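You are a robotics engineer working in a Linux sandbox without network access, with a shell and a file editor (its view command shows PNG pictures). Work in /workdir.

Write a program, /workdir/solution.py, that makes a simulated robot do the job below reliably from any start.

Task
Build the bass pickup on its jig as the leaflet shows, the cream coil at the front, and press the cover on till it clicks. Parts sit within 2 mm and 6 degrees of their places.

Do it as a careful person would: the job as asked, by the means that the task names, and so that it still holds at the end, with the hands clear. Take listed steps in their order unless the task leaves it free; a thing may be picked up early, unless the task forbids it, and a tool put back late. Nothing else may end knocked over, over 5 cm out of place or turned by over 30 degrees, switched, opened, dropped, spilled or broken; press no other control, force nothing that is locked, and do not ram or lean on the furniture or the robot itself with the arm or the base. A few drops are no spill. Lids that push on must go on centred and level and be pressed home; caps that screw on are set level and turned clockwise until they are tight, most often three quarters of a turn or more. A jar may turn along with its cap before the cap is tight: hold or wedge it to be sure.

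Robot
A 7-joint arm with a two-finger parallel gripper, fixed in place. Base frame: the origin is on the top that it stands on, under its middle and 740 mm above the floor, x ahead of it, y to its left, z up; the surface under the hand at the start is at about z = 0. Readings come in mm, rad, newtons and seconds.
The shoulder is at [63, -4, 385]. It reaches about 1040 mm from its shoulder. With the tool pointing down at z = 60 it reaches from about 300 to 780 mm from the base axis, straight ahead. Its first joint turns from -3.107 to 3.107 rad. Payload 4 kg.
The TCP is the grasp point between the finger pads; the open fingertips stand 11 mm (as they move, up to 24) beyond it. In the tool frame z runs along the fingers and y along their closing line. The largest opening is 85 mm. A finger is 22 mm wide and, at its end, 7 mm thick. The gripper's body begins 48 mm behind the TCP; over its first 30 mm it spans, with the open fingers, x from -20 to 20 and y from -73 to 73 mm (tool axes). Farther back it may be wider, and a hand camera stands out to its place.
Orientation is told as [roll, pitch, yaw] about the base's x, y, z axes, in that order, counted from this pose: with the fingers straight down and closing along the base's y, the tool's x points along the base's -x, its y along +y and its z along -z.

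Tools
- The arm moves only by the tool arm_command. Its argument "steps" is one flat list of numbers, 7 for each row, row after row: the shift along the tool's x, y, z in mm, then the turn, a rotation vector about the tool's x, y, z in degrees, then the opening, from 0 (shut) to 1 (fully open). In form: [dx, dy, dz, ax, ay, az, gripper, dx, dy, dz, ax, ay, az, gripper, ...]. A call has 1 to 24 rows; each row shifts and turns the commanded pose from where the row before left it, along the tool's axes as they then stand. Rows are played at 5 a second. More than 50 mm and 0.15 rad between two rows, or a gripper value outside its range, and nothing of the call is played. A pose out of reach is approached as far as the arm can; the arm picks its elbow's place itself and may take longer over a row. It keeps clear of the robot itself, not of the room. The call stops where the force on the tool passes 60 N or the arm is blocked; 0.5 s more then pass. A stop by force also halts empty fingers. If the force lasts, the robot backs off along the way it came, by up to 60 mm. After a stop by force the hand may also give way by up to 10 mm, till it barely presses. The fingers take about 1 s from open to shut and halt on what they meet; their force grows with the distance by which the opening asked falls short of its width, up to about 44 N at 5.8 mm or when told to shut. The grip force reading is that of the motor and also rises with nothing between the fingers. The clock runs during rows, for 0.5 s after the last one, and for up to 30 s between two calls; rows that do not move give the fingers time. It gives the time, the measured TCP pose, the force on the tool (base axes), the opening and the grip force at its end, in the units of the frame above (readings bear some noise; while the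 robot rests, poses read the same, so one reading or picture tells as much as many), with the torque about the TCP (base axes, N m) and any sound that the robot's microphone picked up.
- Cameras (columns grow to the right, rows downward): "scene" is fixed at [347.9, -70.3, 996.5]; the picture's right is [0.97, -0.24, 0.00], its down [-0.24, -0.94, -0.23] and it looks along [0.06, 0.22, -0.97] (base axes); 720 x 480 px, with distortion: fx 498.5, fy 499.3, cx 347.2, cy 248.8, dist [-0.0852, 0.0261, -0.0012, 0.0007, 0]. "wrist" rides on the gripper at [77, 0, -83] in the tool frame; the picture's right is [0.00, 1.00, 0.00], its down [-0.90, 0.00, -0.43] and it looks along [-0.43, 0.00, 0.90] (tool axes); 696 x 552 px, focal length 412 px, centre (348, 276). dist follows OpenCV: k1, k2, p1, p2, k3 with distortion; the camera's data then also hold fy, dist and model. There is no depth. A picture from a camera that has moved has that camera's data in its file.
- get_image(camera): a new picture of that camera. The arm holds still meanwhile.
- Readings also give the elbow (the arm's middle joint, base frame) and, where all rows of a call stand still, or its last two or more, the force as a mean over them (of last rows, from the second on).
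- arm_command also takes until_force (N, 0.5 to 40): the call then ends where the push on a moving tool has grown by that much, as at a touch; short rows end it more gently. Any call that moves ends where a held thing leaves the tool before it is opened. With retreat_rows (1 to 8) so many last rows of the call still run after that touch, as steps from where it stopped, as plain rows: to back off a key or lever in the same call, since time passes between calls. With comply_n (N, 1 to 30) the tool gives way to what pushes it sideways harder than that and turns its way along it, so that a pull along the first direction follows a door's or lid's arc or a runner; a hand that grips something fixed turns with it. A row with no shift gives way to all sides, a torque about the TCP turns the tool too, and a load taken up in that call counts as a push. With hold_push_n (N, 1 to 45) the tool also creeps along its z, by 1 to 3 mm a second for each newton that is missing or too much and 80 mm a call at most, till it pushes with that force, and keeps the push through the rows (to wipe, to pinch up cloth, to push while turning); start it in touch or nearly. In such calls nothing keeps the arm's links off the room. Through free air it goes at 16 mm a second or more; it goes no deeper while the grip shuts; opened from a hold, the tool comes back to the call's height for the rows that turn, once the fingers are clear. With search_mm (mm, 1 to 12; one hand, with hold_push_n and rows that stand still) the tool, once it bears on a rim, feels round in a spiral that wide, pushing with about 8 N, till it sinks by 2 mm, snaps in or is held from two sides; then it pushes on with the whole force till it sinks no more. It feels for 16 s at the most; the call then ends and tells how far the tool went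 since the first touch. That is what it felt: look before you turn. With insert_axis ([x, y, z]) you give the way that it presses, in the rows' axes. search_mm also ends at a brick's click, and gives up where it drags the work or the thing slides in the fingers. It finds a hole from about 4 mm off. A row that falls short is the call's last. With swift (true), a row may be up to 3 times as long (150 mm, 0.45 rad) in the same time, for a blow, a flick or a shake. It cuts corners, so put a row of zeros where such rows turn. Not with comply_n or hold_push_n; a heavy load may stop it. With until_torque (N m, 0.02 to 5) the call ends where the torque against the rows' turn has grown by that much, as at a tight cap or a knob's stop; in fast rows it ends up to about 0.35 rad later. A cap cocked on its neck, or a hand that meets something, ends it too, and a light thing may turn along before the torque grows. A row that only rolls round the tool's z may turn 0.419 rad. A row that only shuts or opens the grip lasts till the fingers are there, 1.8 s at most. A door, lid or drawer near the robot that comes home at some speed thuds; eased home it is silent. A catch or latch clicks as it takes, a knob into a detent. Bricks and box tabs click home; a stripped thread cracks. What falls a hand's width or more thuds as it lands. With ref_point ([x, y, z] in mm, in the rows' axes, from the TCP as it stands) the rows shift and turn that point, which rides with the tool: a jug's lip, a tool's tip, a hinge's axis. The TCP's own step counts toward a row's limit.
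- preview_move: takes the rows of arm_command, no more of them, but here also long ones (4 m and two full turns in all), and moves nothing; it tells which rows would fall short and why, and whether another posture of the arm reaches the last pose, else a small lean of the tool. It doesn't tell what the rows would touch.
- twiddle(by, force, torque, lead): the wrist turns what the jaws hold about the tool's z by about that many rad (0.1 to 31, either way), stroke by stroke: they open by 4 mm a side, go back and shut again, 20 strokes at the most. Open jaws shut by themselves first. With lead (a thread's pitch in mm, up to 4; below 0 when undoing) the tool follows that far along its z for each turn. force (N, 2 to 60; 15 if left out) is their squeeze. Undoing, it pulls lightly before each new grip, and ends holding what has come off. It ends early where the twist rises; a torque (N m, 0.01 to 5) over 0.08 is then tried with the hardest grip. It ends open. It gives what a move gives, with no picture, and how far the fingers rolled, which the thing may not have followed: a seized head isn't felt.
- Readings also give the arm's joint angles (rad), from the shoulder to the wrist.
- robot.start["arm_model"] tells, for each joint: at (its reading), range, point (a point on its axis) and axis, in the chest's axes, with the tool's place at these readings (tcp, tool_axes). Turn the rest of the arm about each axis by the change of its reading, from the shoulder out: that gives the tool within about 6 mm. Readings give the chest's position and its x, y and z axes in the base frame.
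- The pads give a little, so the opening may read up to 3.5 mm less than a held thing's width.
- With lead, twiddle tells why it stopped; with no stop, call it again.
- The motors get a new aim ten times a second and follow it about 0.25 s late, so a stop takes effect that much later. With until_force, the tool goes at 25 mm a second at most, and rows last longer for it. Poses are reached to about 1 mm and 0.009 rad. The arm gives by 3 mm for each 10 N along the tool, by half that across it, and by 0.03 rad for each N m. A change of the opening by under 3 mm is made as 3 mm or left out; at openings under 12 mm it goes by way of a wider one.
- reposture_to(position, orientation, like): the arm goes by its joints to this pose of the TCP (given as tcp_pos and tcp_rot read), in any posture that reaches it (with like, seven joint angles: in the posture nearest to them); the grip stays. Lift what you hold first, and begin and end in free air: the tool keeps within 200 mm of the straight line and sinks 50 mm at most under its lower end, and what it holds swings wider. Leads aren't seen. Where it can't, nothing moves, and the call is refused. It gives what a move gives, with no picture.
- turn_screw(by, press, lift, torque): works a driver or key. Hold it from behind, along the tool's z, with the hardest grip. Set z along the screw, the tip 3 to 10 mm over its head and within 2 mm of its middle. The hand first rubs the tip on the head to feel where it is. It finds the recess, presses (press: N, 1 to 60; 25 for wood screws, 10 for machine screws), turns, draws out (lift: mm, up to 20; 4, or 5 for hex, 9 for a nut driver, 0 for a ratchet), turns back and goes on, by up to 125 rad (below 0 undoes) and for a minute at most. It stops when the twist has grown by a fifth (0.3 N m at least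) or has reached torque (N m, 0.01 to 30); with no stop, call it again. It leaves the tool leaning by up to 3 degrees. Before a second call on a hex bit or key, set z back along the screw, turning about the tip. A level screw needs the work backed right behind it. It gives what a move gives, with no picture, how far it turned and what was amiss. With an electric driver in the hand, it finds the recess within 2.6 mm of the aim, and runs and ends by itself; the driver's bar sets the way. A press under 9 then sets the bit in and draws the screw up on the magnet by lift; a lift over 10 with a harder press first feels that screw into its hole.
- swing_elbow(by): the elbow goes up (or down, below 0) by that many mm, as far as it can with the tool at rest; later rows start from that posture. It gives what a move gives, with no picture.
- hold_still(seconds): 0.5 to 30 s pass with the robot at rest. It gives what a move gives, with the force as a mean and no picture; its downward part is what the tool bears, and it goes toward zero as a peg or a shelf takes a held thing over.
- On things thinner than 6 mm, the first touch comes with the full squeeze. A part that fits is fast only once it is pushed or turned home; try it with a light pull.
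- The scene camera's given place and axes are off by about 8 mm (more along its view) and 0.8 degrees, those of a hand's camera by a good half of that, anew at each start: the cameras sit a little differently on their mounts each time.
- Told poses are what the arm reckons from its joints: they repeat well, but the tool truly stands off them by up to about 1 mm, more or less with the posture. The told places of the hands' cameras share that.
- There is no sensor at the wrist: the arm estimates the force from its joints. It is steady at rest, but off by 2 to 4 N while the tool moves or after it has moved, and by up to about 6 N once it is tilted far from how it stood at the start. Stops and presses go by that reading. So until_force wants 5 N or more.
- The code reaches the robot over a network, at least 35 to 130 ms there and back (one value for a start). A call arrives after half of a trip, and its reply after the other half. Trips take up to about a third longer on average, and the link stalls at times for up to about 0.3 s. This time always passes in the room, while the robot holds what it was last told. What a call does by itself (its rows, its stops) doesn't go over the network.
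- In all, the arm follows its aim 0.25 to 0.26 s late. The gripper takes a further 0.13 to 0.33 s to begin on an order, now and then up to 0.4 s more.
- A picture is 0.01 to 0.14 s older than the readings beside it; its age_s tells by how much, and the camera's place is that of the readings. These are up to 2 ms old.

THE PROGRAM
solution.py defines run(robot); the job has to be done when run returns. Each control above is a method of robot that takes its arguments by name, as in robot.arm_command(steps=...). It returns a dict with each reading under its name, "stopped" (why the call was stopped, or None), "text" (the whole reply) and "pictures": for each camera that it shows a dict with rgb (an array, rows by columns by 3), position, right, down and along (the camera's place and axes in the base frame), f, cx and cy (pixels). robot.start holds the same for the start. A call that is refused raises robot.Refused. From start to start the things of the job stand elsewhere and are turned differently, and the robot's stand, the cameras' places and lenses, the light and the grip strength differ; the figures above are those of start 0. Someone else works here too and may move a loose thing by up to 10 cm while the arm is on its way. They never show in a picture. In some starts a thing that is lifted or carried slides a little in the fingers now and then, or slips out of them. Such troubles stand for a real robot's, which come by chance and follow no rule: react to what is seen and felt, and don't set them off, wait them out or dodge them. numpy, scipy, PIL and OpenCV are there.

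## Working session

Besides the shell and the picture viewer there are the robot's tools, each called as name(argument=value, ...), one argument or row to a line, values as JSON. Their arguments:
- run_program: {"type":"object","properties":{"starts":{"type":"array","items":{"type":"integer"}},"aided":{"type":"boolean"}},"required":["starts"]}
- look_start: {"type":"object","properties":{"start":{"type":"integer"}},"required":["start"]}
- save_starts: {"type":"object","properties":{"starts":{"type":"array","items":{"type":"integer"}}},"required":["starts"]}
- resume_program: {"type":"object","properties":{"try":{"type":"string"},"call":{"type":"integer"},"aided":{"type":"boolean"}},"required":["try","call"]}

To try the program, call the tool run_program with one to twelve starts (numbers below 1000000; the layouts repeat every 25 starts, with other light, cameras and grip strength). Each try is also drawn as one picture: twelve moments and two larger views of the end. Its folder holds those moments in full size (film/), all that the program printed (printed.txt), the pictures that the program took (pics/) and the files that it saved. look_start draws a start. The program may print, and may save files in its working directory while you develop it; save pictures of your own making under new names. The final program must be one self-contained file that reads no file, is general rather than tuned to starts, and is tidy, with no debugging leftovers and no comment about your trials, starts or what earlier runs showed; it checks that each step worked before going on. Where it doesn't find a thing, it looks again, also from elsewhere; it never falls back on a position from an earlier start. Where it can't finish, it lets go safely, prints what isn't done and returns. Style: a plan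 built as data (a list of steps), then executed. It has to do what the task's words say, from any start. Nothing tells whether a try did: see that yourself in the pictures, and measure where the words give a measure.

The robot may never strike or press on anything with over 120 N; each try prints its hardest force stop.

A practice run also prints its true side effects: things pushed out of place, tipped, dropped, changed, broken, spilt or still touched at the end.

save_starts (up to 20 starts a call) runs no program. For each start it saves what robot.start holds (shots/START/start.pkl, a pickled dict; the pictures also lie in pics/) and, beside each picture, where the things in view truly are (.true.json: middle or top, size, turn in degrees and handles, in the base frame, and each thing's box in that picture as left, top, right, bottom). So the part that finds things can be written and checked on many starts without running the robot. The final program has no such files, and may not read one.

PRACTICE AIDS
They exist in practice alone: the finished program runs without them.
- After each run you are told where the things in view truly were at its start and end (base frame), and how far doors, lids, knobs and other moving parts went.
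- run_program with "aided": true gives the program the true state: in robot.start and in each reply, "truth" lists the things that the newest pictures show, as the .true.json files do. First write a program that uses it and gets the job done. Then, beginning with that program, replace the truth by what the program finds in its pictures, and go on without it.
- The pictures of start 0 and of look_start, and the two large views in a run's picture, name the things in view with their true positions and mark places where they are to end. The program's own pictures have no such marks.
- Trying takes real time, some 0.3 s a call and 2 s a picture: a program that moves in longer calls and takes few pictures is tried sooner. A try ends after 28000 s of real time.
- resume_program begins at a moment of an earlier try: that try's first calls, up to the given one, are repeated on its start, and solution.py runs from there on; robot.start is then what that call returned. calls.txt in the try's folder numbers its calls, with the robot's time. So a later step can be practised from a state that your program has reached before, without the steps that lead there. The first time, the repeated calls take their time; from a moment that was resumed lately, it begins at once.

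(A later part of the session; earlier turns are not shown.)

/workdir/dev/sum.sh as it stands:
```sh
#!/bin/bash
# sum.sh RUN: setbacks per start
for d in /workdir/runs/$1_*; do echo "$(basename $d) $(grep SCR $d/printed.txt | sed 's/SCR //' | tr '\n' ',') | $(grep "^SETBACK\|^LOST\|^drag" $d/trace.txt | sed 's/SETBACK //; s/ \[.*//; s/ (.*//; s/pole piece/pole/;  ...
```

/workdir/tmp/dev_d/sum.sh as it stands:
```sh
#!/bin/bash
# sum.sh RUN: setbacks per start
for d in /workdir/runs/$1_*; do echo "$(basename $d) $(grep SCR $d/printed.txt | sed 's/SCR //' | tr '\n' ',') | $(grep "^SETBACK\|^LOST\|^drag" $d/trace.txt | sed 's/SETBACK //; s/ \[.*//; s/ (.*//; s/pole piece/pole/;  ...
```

run_program(
  starts=[266,267,268,269,270,271,272,273,274,275],
  aided=true,
)

```text
start 266: the program ran to its end; ended at 1101 s after 466 calls; force stops 0; side effects: none; picture: runs/060_start266/film.png
truly, at the start (base frame, mm): pickup base plate middle [523.0, -327.0, 16.0], turned 159.0 degrees; ceramic bar middle [769.0, -247.0, 5.0], turned 151.0 degrees; maple spacer middle [491.0, -119.0, 14.0], turned -43.0 degrees; cream coil middle [841.0, -328.0, 6.0], turned -169.0 degrees; maple spacer middle [537.0, -69.0, 14.0], turned -43.0 degrees; black coil middle [657.0, -202.0, 6.0], turned 87.0 degrees; pole piece middle [494.0, 30.0, 12.0], turned -22.0 degrees; pole piece middle [718.0, -270.0, 12.0], turned -94.0 degrees; pole piece middle [515.0, 1.0, 12.0], turned 143.0 degrees; pole piece middle [567.0, -167.0, 12.0], turned -27.0 degrees; pole piece middle [446.0, -400.0, 12.0], turned 27.0 degrees; pole piece middle [413.0, -247.0, 12.0], turned -31.0 degrees; pole piece middle [624.0, -128.0, 12.0], turned -108.0 degrees; pole piece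 middle [616.0, -37.0, 12.0], turned 8.0 degrees; pickup cover middle [737.0, -376.0, 12.0], turned -62.0 degrees; leaflet middle [434.0, 278.0, 133.0], turned -45.0 degrees
truly, at the end (base frame, mm): pickup base plate middle [601.0, -276.0, 36.0], turned -45.0 degrees; ceramic bar middle [601.0, -276.0, 34.0], turned 135.0 degrees; cream coil middle [593.0, -284.0, 45.0], turned 135.0 degrees; black coil middle [610.0, -268.0, 45.0], turned 135.0 degrees; pole piece middle [616.0, -275.0, 41.0], turned -37.0 degrees; pole piece middle [572.0, -264.0, 41.0], turned -91.0 degrees; pole piece middle [603.0, -261.0, 41.0], turned -179.0 degrees; pole piece middle [630.0, -288.0, 41.0], turned -93.0 degrees; pole piece middle [613.0, -304.0, 41.0], turned 66.0 degrees; pole piece middle [599.0, -291.0, 41.0], turned -2.0 degrees; pole piece middle [586.0, -278.0, 41.0], turned -122.0 degrees; pole piece middle [590.0, -248.0, 41.0], turned -2.0 degrees; pickup cover middle [601.0, -276.0, 41.0], turned -45.0 degrees; pole block middle [455.0, -173.0, 8.0], turned -45.0 degrees; plate block middle [689.0, -435.0, 8.0], turned -45.0 degrees; slotted block middle [530.0, -78.0, 6.0], turned -45.0 degrees
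SCR pole on coil
SCR plate on bar
SCR pole in cover
  not placed
pre calls 123
The pickup is built.

start 267: the program ran to its end; ended at 651 s after 327 calls; force stops 0; side effects: none; picture: runs/060_start267/film.png
truly, at the start (base frame, mm): pickup base plate middle [620.0, -435.0, 10.0], turned -34.0 degrees; ceramic bar middle [626.0, -129.0, 5.0], turned -150.0 degrees; maple spacer middle [519.0, -115.0, 14.0], turned -45.0 degrees; cream coil middle [769.0, -292.0, 6.0], turned 147.0 degrees; maple spacer middle [567.0, -66.0, 14.0], turned -45.0 degrees; black coil middle [677.0, -171.0, 6.0], turned -171.0 degrees; pole piece middle [507.0, -348.0, 12.0], turned -50.0 degrees; pole piece middle [360.0, -301.0, 12.0], turned 44.0 degrees; pole piece middle [443.0, -264.0, 12.0], turned 165.0 degrees; pole piece middle [533.0, 13.0, 12.0], turned -79.0 degrees; pole piece middle [469.0, -283.0, 12.0], turned -150.0 degrees; pole piece middle [352.0, -253.0, 12.0], turned 160.0 degrees; pole piece middle [554.0, -101.0, 21.0], turned 140.0 degrees; pole piece middle [467.0, -338.0, 12.0], turned -52.0 degrees; pickup cover middle [769.0, -396.0, 12.0], turned -46.0 degrees; pole block middle [455.0, -173.0, 8.0], turned -45.0 degrees
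truly, at the end (base frame, mm): pickup base plate middle [601.0, -276.0, 36.0], turned 135.0 degrees; ceramic bar middle [602.0, -276.0, 34.0], turned 135.0 degrees; cream coil middle [593.0, -284.0, 45.0], turned 135.0 degrees; black coil middle [609.0, -267.0, 45.0], turned 136.0 degrees; pole piece middle [589.0, -248.0, 41.0], turned -30.0 degrees; pole piece middle [603.0, -261.0, 41.0], turned 91.0 degrees; pole piece middle [600.0, -291.0, 41.0], turned 169.0 degrees; pole piece middle [630.0, -287.0, 41.0], turned -97.0 degrees; pole piece middle [573.0, -264.0, 41.0], turned -145.0 degrees; pole piece middle [616.0, -274.0, 41.0], turned 177.0 degrees; pole piece middle [613.0, -304.0, 41.0], turned 129.0 degrees; pole piece middle [586.0, -278.0, 41.0], turned -33.0 degrees; pickup cover middle [601.0, -276.0, 41.0], turned -45.0 degrees; pole block middle [456.0, -173.0, 8.0], turned -45.0 degrees; slotted block middle [543.0, -90.0, 6.0], turned -45.0 degrees; plate block middle [711.0, -449.0, 8.0], turned -54.0 degrees
SCR pole in block
SCR bar on slotted
SCR plate on board
pre calls 80
The pickup is built.

start 268: the program ran to its end; ended at 793 s after 391 calls; force stops 0; side effects: none; picture: runs/060_start268/film.png
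truly, at the start (base frame, mm): pickup base plate middle [689.0, -494.0, 21.0], turned 162.0 degrees; ceramic bar middle [594.0, -173.0, 5.0], turned 155.0 degrees; maple spacer middle [513.0, -118.0, 14.0], turned -44.0 degrees; cream coil middle [787.0, -294.0, 6.0], turned -31.0 degrees; maple spacer middle [561.0, -69.0, 14.0], turned -44.0 degrees; black coil middle [687.0, -228.0, 6.0], turned -42.0 degrees; pole piece middle [676.0, -162.0, 12.0], turned 19.0 degrees; pole piece middle [373.0, -193.0, 12.0], turned 34.0 degrees; pole piece middle [682.0, -249.0, 12.0], turned 83.0 degrees; pole piece middle [713.0, -154.0, 12.0], turned -11.0 degrees; pole piece middle [728.0, -207.0, 12.0], turned 175.0 degrees; pole piece middle [606.0, -432.0, 12.0], turned 117.0 degrees; pole piece middle [436.0, -322.0, 12.0], turned -158.0 degrees; pole piece middle [658.0, -95.0, 12.0], turned -116.0 degrees; pickup cover middle [727.0, -356.0, 12.0], turned -44.0 degrees; pole block middle [455.0, -173.0, 8.0], turned -45.0 degrees
truly, at the end (base frame, mm): pickup base plate middle [601.0, -276.0, 36.0], turned -45.0 degrees; ceramic bar middle [601.0, -276.0, 34.0], turned 135.0 degrees; cream coil middle [593.0, -285.0, 45.0], turned -45.0 degrees; black coil middle [610.0, -268.0, 45.0], turned -45.0 degrees; pole piece middle [586.0, -278.0, 41.0], turned 15.0 degrees; pole piece middle [630.0, -288.0, 41.0], turned 33.0 degrees; pole piece middle [573.0, -264.0, 41.0], turned 54.0 degrees; pole piece middle [589.0, -248.0, 41.0], turned -18.0 degrees; pole piece middle [600.0, -291.0, 41.0], turned 169.0 degrees; pole piece middle [613.0, -305.0, 41.0], turned 140.0 degrees; pole piece middle [603.0, -261.0, 41.0], turned -144.0 degrees; pole piece middle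 [616.0, -275.0, 41.0], turned -112.0 degrees; pickup cover middle [601.0, -276.0, 41.0], turned -45.0 degrees; pole block middle [455.0, -173.0, 8.0], turned -45.0 degrees; slotted block middle [537.0, -94.0, 6.0], turned -45.0 degrees; plate block middle [703.0, -460.0, 8.0], turned -37.0 degrees
SCR bar on coil
SCR pole in cover
  not placed
SCR plate on board
  setback
pre calls 105
The pickup is built.

start 269: the program ran to its end; ended at 785 s after 373 calls; force stops 0; side effects: none; picture: runs/060_start269/film.png
truly, at the start (base frame, mm): pickup base plate middle [855.0, -357.0, 20.0], turned 111.0 degrees; ceramic bar middle [426.0, -311.0, 5.0], turned -179.0 degrees; maple spacer middle [511.0, -118.0, 14.0], turned -44.0 degrees; cream coil middle [839.0, -310.0, 6.0], turned -65.0 degrees; maple spacer middle [559.0, -70.0, 14.0], turned -44.0 degrees; black coil middle [734.0, -253.0, 6.0], turned -55.0 degrees; pole piece middle [730.0, -174.0, 12.0], turned -44.0 degrees; pole piece middle [483.0, -344.0, 12.0], turned 166.0 degrees; pole piece middle [704.0, -139.0, 12.0], turned 103.0 degrees; pole piece middle [690.0, -190.0, 12.0], turned 64.0 degrees; pole piece middle [358.0, -263.0, 12.0], turned 40.0 degrees; pole piece middle [626.0, -151.0, 12.0], turned -28.0 degrees; pole piece middle [520.0, -365.0, 12.0], turned 163.0 degrees; pole piece middle [650.0, -187.0, 12.0], turned -102.0 degrees; pickup cover middle [745.0, -394.0, 12.0], turned -53.0 degrees; thumb screw middle [323.0, -104.0, 20.0], turned -45.0 degrees
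truly, at the end (base frame, mm): pickup base plate middle [601.0, -276.0, 36.0], turned 135.0 degrees; ceramic bar middle [601.0, -277.0, 34.0], turned 135.0 degrees; cream coil middle [592.0, -284.0, 45.0], turned -45.0 degrees; black coil middle [609.0, -268.0, 45.0], turned -45.0 degrees; pole piece middle [602.0, -261.0, 41.0], turned -52.0 degrees; pole piece middle [599.0, -291.0, 41.0], turned -170.0 degrees; pole piece middle [616.0, -275.0, 41.0], turned 100.0 degrees; pole piece middle [573.0, -264.0, 41.0], turned 56.0 degrees; pole piece middle [629.0, -288.0, 41.0], turned 60.0 degrees; pole piece middle [586.0, -278.0, 41.0], turned -23.0 degrees; pole piece middle [589.0, -248.0, 41.0], turned 174.0 degrees; pole piece middle [613.0, -304.0, 41.0], turned -81.0 degrees; pickup cover middle [601.0, -276.0, 41.0], turned -45.0 degrees; pole block middle [455.0, -173.0, 8.0], turned -45.0 degrees; slotted block middle [535.0, -94.0, 6.0], turned -45.0 degrees; plate block middle [689.0, -435.0, 8.0], turned -45.0 degrees
SCR pole in block
SCR pole on coil
SCR plate on board
pre calls 102
The pickup is built.

start 270: the program ran to its end; ended at 689 s after 349 calls; force stops 0; side effects: none; picture: runs/060_start270/film.png
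truly, at the start (base frame, mm): pickup base plate middle [87.0, -468.0, 10.0], turned -102.0 degrees; ceramic bar middle [352.0, -431.0, 5.0], turned 168.0 degrees; maple spacer middle [264.0, -327.0, 14.0], turned -92.0 degrees; cream coil middle [396.0, -708.0, 6.0], turned -114.0 degrees; maple spacer middle [332.0, -330.0, 14.0], turned -92.0 degrees; black coil middle [319.0, -579.0, 6.0], turned 92.0 degrees; pole piece middle [19.0, -283.0, 12.0], turned 166.0 degrees; pole piece middle [388.0, -314.0, 12.0], turned 78.0 degrees; pole piece middle [393.0, -514.0, 12.0], turned -158.0 degrees; pole piece middle [96.0, -338.0, 12.0], turned -121.0 degrees; pole piece middle [471.0, -318.0, 12.0], turned -42.0 degrees; pole piece middle [304.0, -623.0, 12.0], turned 65.0 degrees; pole piece middle [390.0, -555.0, 12.0], turned 57.0 degrees; pole piece middle [63.0, -657.0, 12.0], turned 177.0 degrees; pickup cover middle [305.0, -728.0, 12.0], turned -88.0 degrees; pole block middle [200.0, -344.0, 8.0], turned -90.0 degrees
truly, at the end (base frame, mm): pickup base plate middle [230.0, -520.0, 36.0], turned -90.0 degrees; ceramic bar middle [230.0, -521.0, 34.0], turned 90.0 degrees; cream coil middle [218.0, -520.0, 45.0], turned -90.0 degrees; black coil middle [242.0, -521.0, 45.0], turned 90.0 degrees; pole piece middle [242.0, -549.0, 41.0], turned -167.0 degrees; pole piece middle [242.0, -511.0, 41.0], turned 67.0 degrees; pole piece middle [218.0, -511.0, 41.0], turned -147.0 degrees; pole piece middle [242.0, -492.0, 41.0], turned -98.0 degrees; pole piece middle [242.0, -530.0, 41.0], turned -33.0 degrees; pole piece middle [218.0, -492.0, 41.0], turned 73.0 degrees; pole piece middle [218.0, -530.0, 41.0], turned 69.0 degrees; pole piece middle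 [218.0, -548.0, 41.0], turned -157.0 degrees; pickup cover middle [230.0, -520.0, 41.0], turned -90.0 degrees; pole block middle [200.0, -344.0, 8.0], turned -90.0 degrees; slotted block middle [298.0, -328.0, 6.0], turned -92.0 degrees; plate block middle [180.0, -695.0, 8.0], turned -90.0 degrees
SCR bar on board
SCR pole on coil
SCR pole in block
pre calls 91
The pickup is built.

start 271: the program ran to its end; ended at 741 s after 373 calls; force stops 0; side effects: none; picture: runs/060_start271/film.png
truly, at the start (base frame, mm): pickup base plate middle [344.0, 501.0, 21.0], turned 20.0 degrees; ceramic bar middle [133.0, 641.0, 5.0], turned -166.0 degrees; maple spacer middle [-23.0, 382.0, 14.0], turned 46.0 degrees; cream coil middle [248.0, 667.0, 6.0], turned 140.0 degrees; maple spacer middle [-72.0, 429.0, 14.0], turned 46.0 degrees; black coil middle [45.0, 516.0, 6.0], turned 58.0 degrees; pole piece middle [222.0, 380.0, 12.0], turned 132.0 degrees; pole piece middle [191.0, 266.0, 12.0], turned 92.0 degrees; pole piece middle [24.0, 444.0, 12.0], turned 132.0 degrees; pole piece middle [45.0, 580.0, 12.0], turned 75.0 degrees; pole piece middle [185.0, 402.0, 12.0], turned -61.0 degrees; pole piece middle [225.0, 326.0, 12.0], turned -94.0 degrees; pole piece middle [-17.0, 338.0, 12.0], turned 33.0 degrees; pickup cover middle [191.0, 588.0, 12.0], turned -145.0 degrees; slotted block middle [-47.0, 406.0, 6.0], turned 46.0 degrees; leaflet middle [-91.0, 672.0, 133.0], turned 51.0 degrees
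truly, at the end (base frame, mm): pickup base plate middle [134.0, 460.0, 36.0], turned 45.0 degrees; ceramic bar middle [135.0, 460.0, 34.0], turned -135.0 degrees; cream coil middle [143.0, 452.0, 45.0], turned 45.0 degrees; black coil middle [126.0, 469.0, 45.0], turned 45.0 degrees; pole piece middle [136.0, 445.0, 41.0], turned 126.0 degrees; pole piece middle [133.0, 475.0, 41.0], turned 104.0 degrees; pole piece middle [106.0, 448.0, 41.0], turned 90.0 degrees; pole piece middle [150.0, 459.0, 41.0], turned 62.0 degrees; pole piece middle [123.0, 432.0, 41.0], turned -56.0 degrees; pole piece middle [146.0, 489.0, 41.0], turned -120.0 degrees; pole piece middle [163.0, 472.0, 41.0], turned -80.0 degrees; pole piece middle [120.0, 462.0, 41.0], turned -33.0 degrees; pickup cover middle [134.0, 460.0, 41.0], turned -135.0 degrees; plate block middle [299.0, 523.0, 8.0], turned 10.0 degrees; pole block middle [31.0, 314.0, 8.0], turned 45.0 degrees; slotted block middle [-47.0, 405.0, 6.0], turned 46.0 degrees
SCR bar on board
  setback
SCR pole in block
  not placed
SCR pole on coil
pre calls 78
The pickup is built.

start 272: the program ran to its end; ended at 702 s after 353 calls; force stops 0; side effects: none; picture: runs/060_start272/film.png
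truly, at the start (base frame, mm): pickup base plate middle [535.0, -421.0, 10.0], turned -121.0 degrees; ceramic bar middle [542.0, -120.0, 14.0], turned -45.0 degrees; maple spacer middle [518.0, -144.0, 14.0], turned -45.0 degrees; cream coil middle [849.0, -313.0, 6.0], turned -38.0 degrees; maple spacer middle [567.0, -97.0, 14.0], turned -45.0 degrees; black coil middle [684.0, -221.0, 6.0], turned -42.0 degrees; pole piece middle [495.0, -312.0, 12.0], turned 61.0 degrees; pole piece middle [665.0, -105.0, 12.0], turned 30.0 degrees; pole piece middle [600.0, -50.0, 12.0], turned -19.0 degrees; pole piece middle [654.0, -157.0, 12.0], turned 76.0 degrees; pole piece middle [713.0, -151.0, 12.0], turned 176.0 degrees; pole piece middle [731.0, -320.0, 12.0], turned -132.0 degrees; pole piece middle [604.0, -197.0, 12.0], turned -118.0 degrees; pole piece middle [734.0, -271.0, 12.0], turned -146.0 degrees; pickup cover middle [792.0, -368.0, 12.0], turned 165.0 degrees; thumb screw middle [323.0, -104.0, 20.0], turned -45.0 degrees
truly, at the end (base frame, mm): pickup base plate middle [601.0, -276.0, 36.0], turned -45.0 degrees; ceramic bar middle [601.0, -277.0, 34.0], turned -45.0 degrees; cream coil middle [593.0, -285.0, 45.0], turned -45.0 degrees; black coil middle [609.0, -267.0, 45.0], turned -45.0 degrees; pole piece middle [573.0, -264.0, 41.0], turned 85.0 degrees; pole piece middle [616.0, -275.0, 41.0], turned 14.0 degrees; pole piece middle [629.0, -288.0, 41.0], turned -32.0 degrees; pole piece middle [600.0, -291.0, 41.0], turned 61.0 degrees; pole piece middle [603.0, -261.0, 41.0], turned 177.0 degrees; pole piece middle [589.0, -248.0, 41.0], turned -117.0 degrees; pole piece middle [586.0, -278.0, 41.0], turned -121.0 degrees; pole piece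 middle [613.0, -305.0, 41.0], turned -142.0 degrees; pickup cover middle [601.0, -276.0, 41.0], turned 135.0 degrees; slotted block middle [542.0, -121.0, 6.0], turned -45.0 degrees; pole block middle [455.0, -173.0, 8.0], turned -45.0 degrees; plate block middle [689.0, -435.0, 8.0], turned -45.0 degrees
SCR plate on board
SCR pole in block
SCR pole in cover
  not placed
pre calls 92
The pickup is built.

start 273: the program ran to its end; ended at 1252 s after 635 calls; force stops 0; side effects: none; picture: runs/060_start273/film.png
truly, at the start (base frame, mm): pickup base plate middle [537.0, -421.0, 10.0], turned -38.0 degrees; ceramic bar middle [483.0, -335.0, 5.0], turned -149.0 degrees; maple spacer middle [519.0, -115.0, 14.0], turned -45.0 degrees; cream coil middle [805.0, -314.0, 6.0], turned 101.0 degrees; maple spacer middle [567.0, -66.0, 14.0], turned -45.0 degrees; black coil middle [659.0, -148.0, 6.0], turned -52.0 degrees; pole piece middle [572.0, 22.0, 12.0], turned 105.0 degrees; pole piece middle [688.0, -211.0, 12.0], turned 49.0 degrees; pole piece middle [449.0, -255.0, 12.0], turned 105.0 degrees; pole piece middle [761.0, -265.0, 12.0], turned -148.0 degrees; pole piece middle [452.0, -85.0, 12.0], turned -60.0 degrees; pole piece middle [400.0, -335.0, 12.0], turned -152.0 degrees; pole piece middle [432.0, -327.0, 12.0], turned 165.0 degrees; pole piece middle [478.0, -467.0, 12.0], turned 126.0 degrees; pickup cover middle [770.0, -400.0, 12.0], turned -59.0 degrees; pole block middle [455.0, -173.0, 8.0], turned -45.0 degrees
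truly, at the end (base frame, mm): pickup base plate middle [601.0, -276.0, 36.0], turned 135.0 degrees; ceramic bar middle [602.0, -276.0, 34.0], turned 135.0 degrees; cream coil middle [593.0, -284.0, 45.0], turned 135.0 degrees; maple spacer middle [616.0, -261.0, 34.0], turned -45.0 degrees; black coil middle [609.0, -268.0, 45.0], turned -45.0 degrees; pole piece middle [616.0, -274.0, 41.0], turned 83.0 degrees; pole piece middle [629.0, -288.0, 41.0], turned 103.0 degrees; pole piece middle [573.0, -264.0, 41.0], turned 129.0 degrees; pole piece middle [586.0, -277.0, 41.0], turned -139.0 degrees; pole piece middle [603.0, -261.0, 41.0], turned -77.0 degrees; pole piece middle [614.0, -304.0, 41.0], turned -124.0 degrees; pole piece middle [600.0, -291.0, 41.0], turned -170.0 degrees; pole piece middle [589.0, -248.0, 41.0], turned 153.0 degrees; pickup cover middle [601.0, -276.0, 41.0], turned -45.0 degrees; pole block middle [455.0, -173.0, 8.0], turned -45.0 degrees; plate block middle [689.0, -435.0, 8.0], turned -45.0 degrees
SCR plate on board
SCR pole in cover
  setback
SCR bar on slotted
pre calls 101
The pickup is built.

start 274: the program ran to its end; ended at 856 s after 427 calls; force stops 0; side effects: none; picture: runs/060_start274/film.png
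truly, at the start (base frame, mm): pickup base plate middle [641.0, -496.0, 10.0], turned 156.0 degrees; ceramic bar middle [706.0, -192.0, 5.0], turned -127.0 degrees; maple spacer middle [519.0, -115.0, 14.0], turned -45.0 degrees; cream coil middle [811.0, -336.0, 6.0], turned -39.0 degrees; maple spacer middle [567.0, -66.0, 14.0], turned -45.0 degrees; black coil middle [635.0, -181.0, 6.0], turned -163.0 degrees; pole piece middle [639.0, -84.0, 12.0], turned -127.0 degrees; pole piece middle [697.0, -263.0, 12.0], turned -87.0 degrees; pole piece middle [290.0, -205.0, 12.0], turned -172.0 degrees; pole piece middle [571.0, -172.0, 12.0], turned 72.0 degrees; pole piece middle [603.0, -152.0, 12.0], turned -80.0 degrees; pole piece middle [524.0, 13.0, 12.0], turned 131.0 degrees; pole piece middle [756.0, -206.0, 12.0], turned -39.0 degrees; pole piece middle [580.0, -384.0, 12.0], turned 50.0 degrees; pickup cover middle [755.0, -368.0, 12.0], turned -51.0 degrees; leaflet middle [434.0, 278.0, 133.0], turned -45.0 degrees
truly, at the end (base frame, mm): pickup base plate middle [601.0, -276.0, 36.0], turned -45.0 degrees; ceramic bar middle [602.0, -276.0, 34.0], turned 135.0 degrees; cream coil middle [593.0, -284.0, 45.0], turned -45.0 degrees; black coil middle [610.0, -268.0, 45.0], turned 135.0 degrees; pole piece middle [603.0, -261.0, 41.0], turned -146.0 degrees; pole piece middle [573.0, -264.0, 41.0], turned 57.0 degrees; pole piece middle [630.0, -288.0, 41.0], turned -148.0 degrees; pole piece middle [613.0, -305.0, 41.0], turned 107.0 degrees; pole piece middle [600.0, -291.0, 41.0], turned -66.0 degrees; pole piece middle [616.0, -275.0, 41.0], turned 101.0 degrees; pole piece middle [590.0, -248.0, 41.0], turned -21.0 degrees; pole piece middle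 [587.0, -278.0, 41.0], turned 94.0 degrees; pickup cover middle [601.0, -276.0, 41.0], turned -45.0 degrees; pole block middle [456.0, -172.0, 8.0], turned -45.0 degrees; slotted block middle [543.0, -91.0, 6.0], turned -45.0 degrees; plate block middle [689.0, -435.0, 8.0], turned -45.0 degrees
SCR pole on coil
SCR plate on bar
SCR pole in block
pre calls 99
The pickup is built.

start 275: the program ran to its end; ended at 1538 s after 534 calls; force stops 0; side effects: none; picture: runs/060_start275/film.png
truly, at the start (base frame, mm): pickup base plate middle [604.0, 163.0, 22.0], turned 151.0 degrees; maple spacer middle [143.0, 305.0, 14.0], turned 8.0 degrees; cream coil middle [494.0, 333.0, 6.0], turned 1.0 degrees; maple spacer middle [133.0, 372.0, 14.0], turned 8.0 degrees; black coil middle [389.0, 322.0, 6.0], turned 36.0 degrees; pole piece middle [257.0, 321.0, 12.0], turned 22.0 degrees; pole piece middle [291.0, 153.0, 12.0], turned 144.0 degrees; pole piece middle [364.0, 389.0, 12.0], turned 21.0 degrees; pole piece middle [342.0, 94.0, 12.0], turned -95.0 degrees; pole piece middle [273.0, 106.0, 12.0], turned -124.0 degrees; pole piece middle [310.0, 387.0, 12.0], turned -11.0 degrees; pole piece middle [474.0, 385.0, 12.0], turned -45.0 degrees; pole piece middle [303.0, 313.0, 12.0], turned 65.0 degrees; pickup cover middle [518.0, 271.0, 12.0], turned -9.0 degrees; plate block middle [535.0, 157.0, 8.0], turned 31.0 degrees; pole block middle [144.0, 200.0, 8.0], turned 0.0 degrees
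truly, at the end (base frame, mm): pickup base plate middle [604.0, 163.0, 22.0], turned 151.0 degrees; ceramic bar middle [214.0, 81.0, 5.0], turned -139.0 degrees; maple spacer middle [143.0, 305.0, 14.0], turned 8.0 degrees; cream coil middle [494.0, 333.0, 6.0], turned 1.0 degrees; maple spacer middle [133.0, 372.0, 14.0], turned 8.0 degrees; black coil middle [389.0, 322.0, 6.0], turned 36.0 degrees; pole piece middle [257.0, 321.0, 12.0], turned 22.0 degrees; pole piece middle [291.0, 153.0, 12.0], turned 144.0 degrees; pole piece middle [364.0, 389.0, 12.0], turned 21.0 degrees; pole piece middle [342.0, 94.0, 12.0], turned -95.0 degrees; pole piece middle [273.0, 106.0, 12.0], turned -124.0 degrees; pole piece middle [310.0, 387.0, 12.0], turned -11.0 degrees; pole piece middle [303.0, 313.0, 12.0], turned 65.0 degrees; pickup cover middle [518.0, 271.0, 12.0], turned -9.0 degrees; plate block middle [535.0, 157.0, 8.0], turned 31.0 degrees
SCR plate on bar
  no base
SCR pole in cover
  no base
SCR pole on coil
  no base
pre calls 267
Not done: base plate onto the jig's pins; ceramic bar into the middle channel; spacer into the front channel; spacer into the back channel; cream coil onto the front posts; black coil onto the back posts; pole piece into hole 1 of the cream coil; pole piece into hole 2 of the cream coil; pole piece into hole 3 of the cream coil; pole piece into hole 4 of the cream coil; pole piece into hole 1 of the black coil; pole piece into hole 2 of the black coil; pole piece into hole 3 of the black coil; pole piece into hole 4 of the black coil; cover on till it clicks
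```

```bash
cd /workdir; dev/sum.sh 060
```

```text
060_start266 pole on coil,plate on bar,pole in cover, | 3 no way to grasp bar;drag bar;no way to grasp bar;
060_start267 pole in block,bar on slotted,plate on board, | 
060_start268 bar on coil,pole in cover,plate on board, | arm was stopped on its way;LOST bar;flat spacer is not where it was;
060_start269 pole in block,pole on coil,plate on board, | cream coil is not where it was;
060_start270 bar on board,pole on coil,pole in block, | 
060_start271 bar on board,pole in block,pole on coil, | bar does not go in;
060_start272 plate on board,pole in block,pole in cover, | 
060_start273 plate on board,pole in cover,bar on slotted, | base plate does not go in;base plate is not where it was;2 base plate does not go in;lying pole is not where it was;2 fingers missed pole;
060_start274 pole on coil,plate on bar,pole in block, | no way to grasp bar;pole does not go in;lying pole is not where it was;
060_start275 plate on bar,pole in cover,pole on coil, | 14 jig is not in sight;
```

```bash
cd /workdir; head -24 runs/060_start275/pre.txt | cut -c1-150; ls runs/060_start275/pics | head -8; python - <<'E'
import cv2,glob,numpy as np
fs=sorted(glob.glob('/workdir/runs/060_start275/pics/*.png'))[:5]
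print(fs)
ims=[cv2.resize(cv2.imread(f),(520,400)) for f in fs[1:4]]
cv2.imwrite('/workdir/tmp/a.png',np.hstack(ims))
E
```

```text
  pic 0 t 5.4
find jig (-234.46 472.84 0.06 | -0.01 0.00 2.75) 0.28062596711188575 (-0.12 -2.10 3.49 | 0.28 0.10 0.07)
find jig (-54.32 472.91 0.04 | 0.00 -0.00 -2.37) 0.28512577516405285 (0.23 -1.48 2.31 | 0.03 -0.07 -0.05)
find jig (-65.59 577.34 0.19 | -0.01 0.00 0.65) 0.4306780558875935 (-0.11 -4.97 10.77 | 0.39 0.11 0.06)
  pic 1 t 9.1
find jig (-67.31 370.39 0.12 | -0.01 -0.00 0.77) 0.374683258750345 (-0.19 -1.97 7.34 | 0.52 0.06 0.03)
find jig (-206.57 638.01 -0.07 | 0.00 0.00 -2.60) 0.1749328187832531 (-0.02 1.57 -3.90 | -0.06 -0.06 -0.03)
find jig (-26.14 515.52 -0.11 | -0.00 0.00 90.79) 0.35432481035883384 (0.23 3.05 -6.70 | -0.10 -0.05 -0.03)
   short None [-84.85 191.55  22.37] [ 3.06  0.96 -1.58  1.57  0.96  1.55 -0.82]
   short None [-358.2   264.8    22.67] [ 3.06  0.94 -1.56  1.58  0.94  1.53 -0.8 ]
   short None [-624.35  189.25   22.67] [ 3.06  0.94 -1.57  1.59  0.94  1.52 -0.81]
   short None [-738.55  -10.45   20.47] [ 3.06  0.74 -1.51  1.81  0.77  1.32 -0.77]
   short None [-101.3   -35.2     3.47] [ 3.08 -0.42 -3.04  1.64 -0.06  1.08  0.11]
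   short None [ -28.05 -310.25    3.77] [ 3.08 -0.42 -3.04  1.65 -0.06  1.07  0.12]
   short None [ 172.55 -510.55    3.87] [ 3.08 -0.42 -3.04  1.65 -0.06  1.07  0.12]
   short None [ 446.6  -583.2     3.67] [ 3.08 -0.42 -3.04  1.65 -0.06  1.07  0.12]
   short None [ 590.82 -417.66    3.31] [ 3.08 -0.41 -3.04  1.66 -0.06  1.07  0.11]
SETBACK the jig is not in sight
   short None [ 569.88 -535.28    3.97] [ 3.07 -0.41 -3.04  1.67 -0.07  1.07  0.13]
   short None [ 533.59 -645.64    3.67] [ 3.07 -0.41 -3.04  1.67 -0.07  1.07  0.13]
  pic 2 t 65.5
find jig (-232.50 -527.76 0.02 | 0.01 -0.00 0.75) 0.35936911270477456 (-0.18 -0.26 1.33 | 0.29 -0.01 -0.00)
find jig (-74.05 -526.67 -0.00 | 0.00 -0.00 0.73) 0.30877105581677494 (0.04 -0.12 -0.35 | 0.10 -0.03 -0.01)
find jig (-105.50 -560.09 -0.00 | -0.00 -0.01 89.78) 0.23654722233107975 (0.16 -0.26 -0.12 | 0.27 -0.02 -0.01)
000_scene.json
000_scene.png
000_wrist.json
000_wrist.png
001_scene.json
001_scene.png
004_wrist.json
004_wrist.png
['/workdir/runs/060_start275/pics/000_scene.png', '/workdir/runs/060_start275/pics/000_wrist.png', '/workdir/runs/060_start275/pics/001_scene.png', '/workdir/runs/060_start275/pics/004_wrist.png', '/workdir/runs/060_start275/pics/006_wrist.png']
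```

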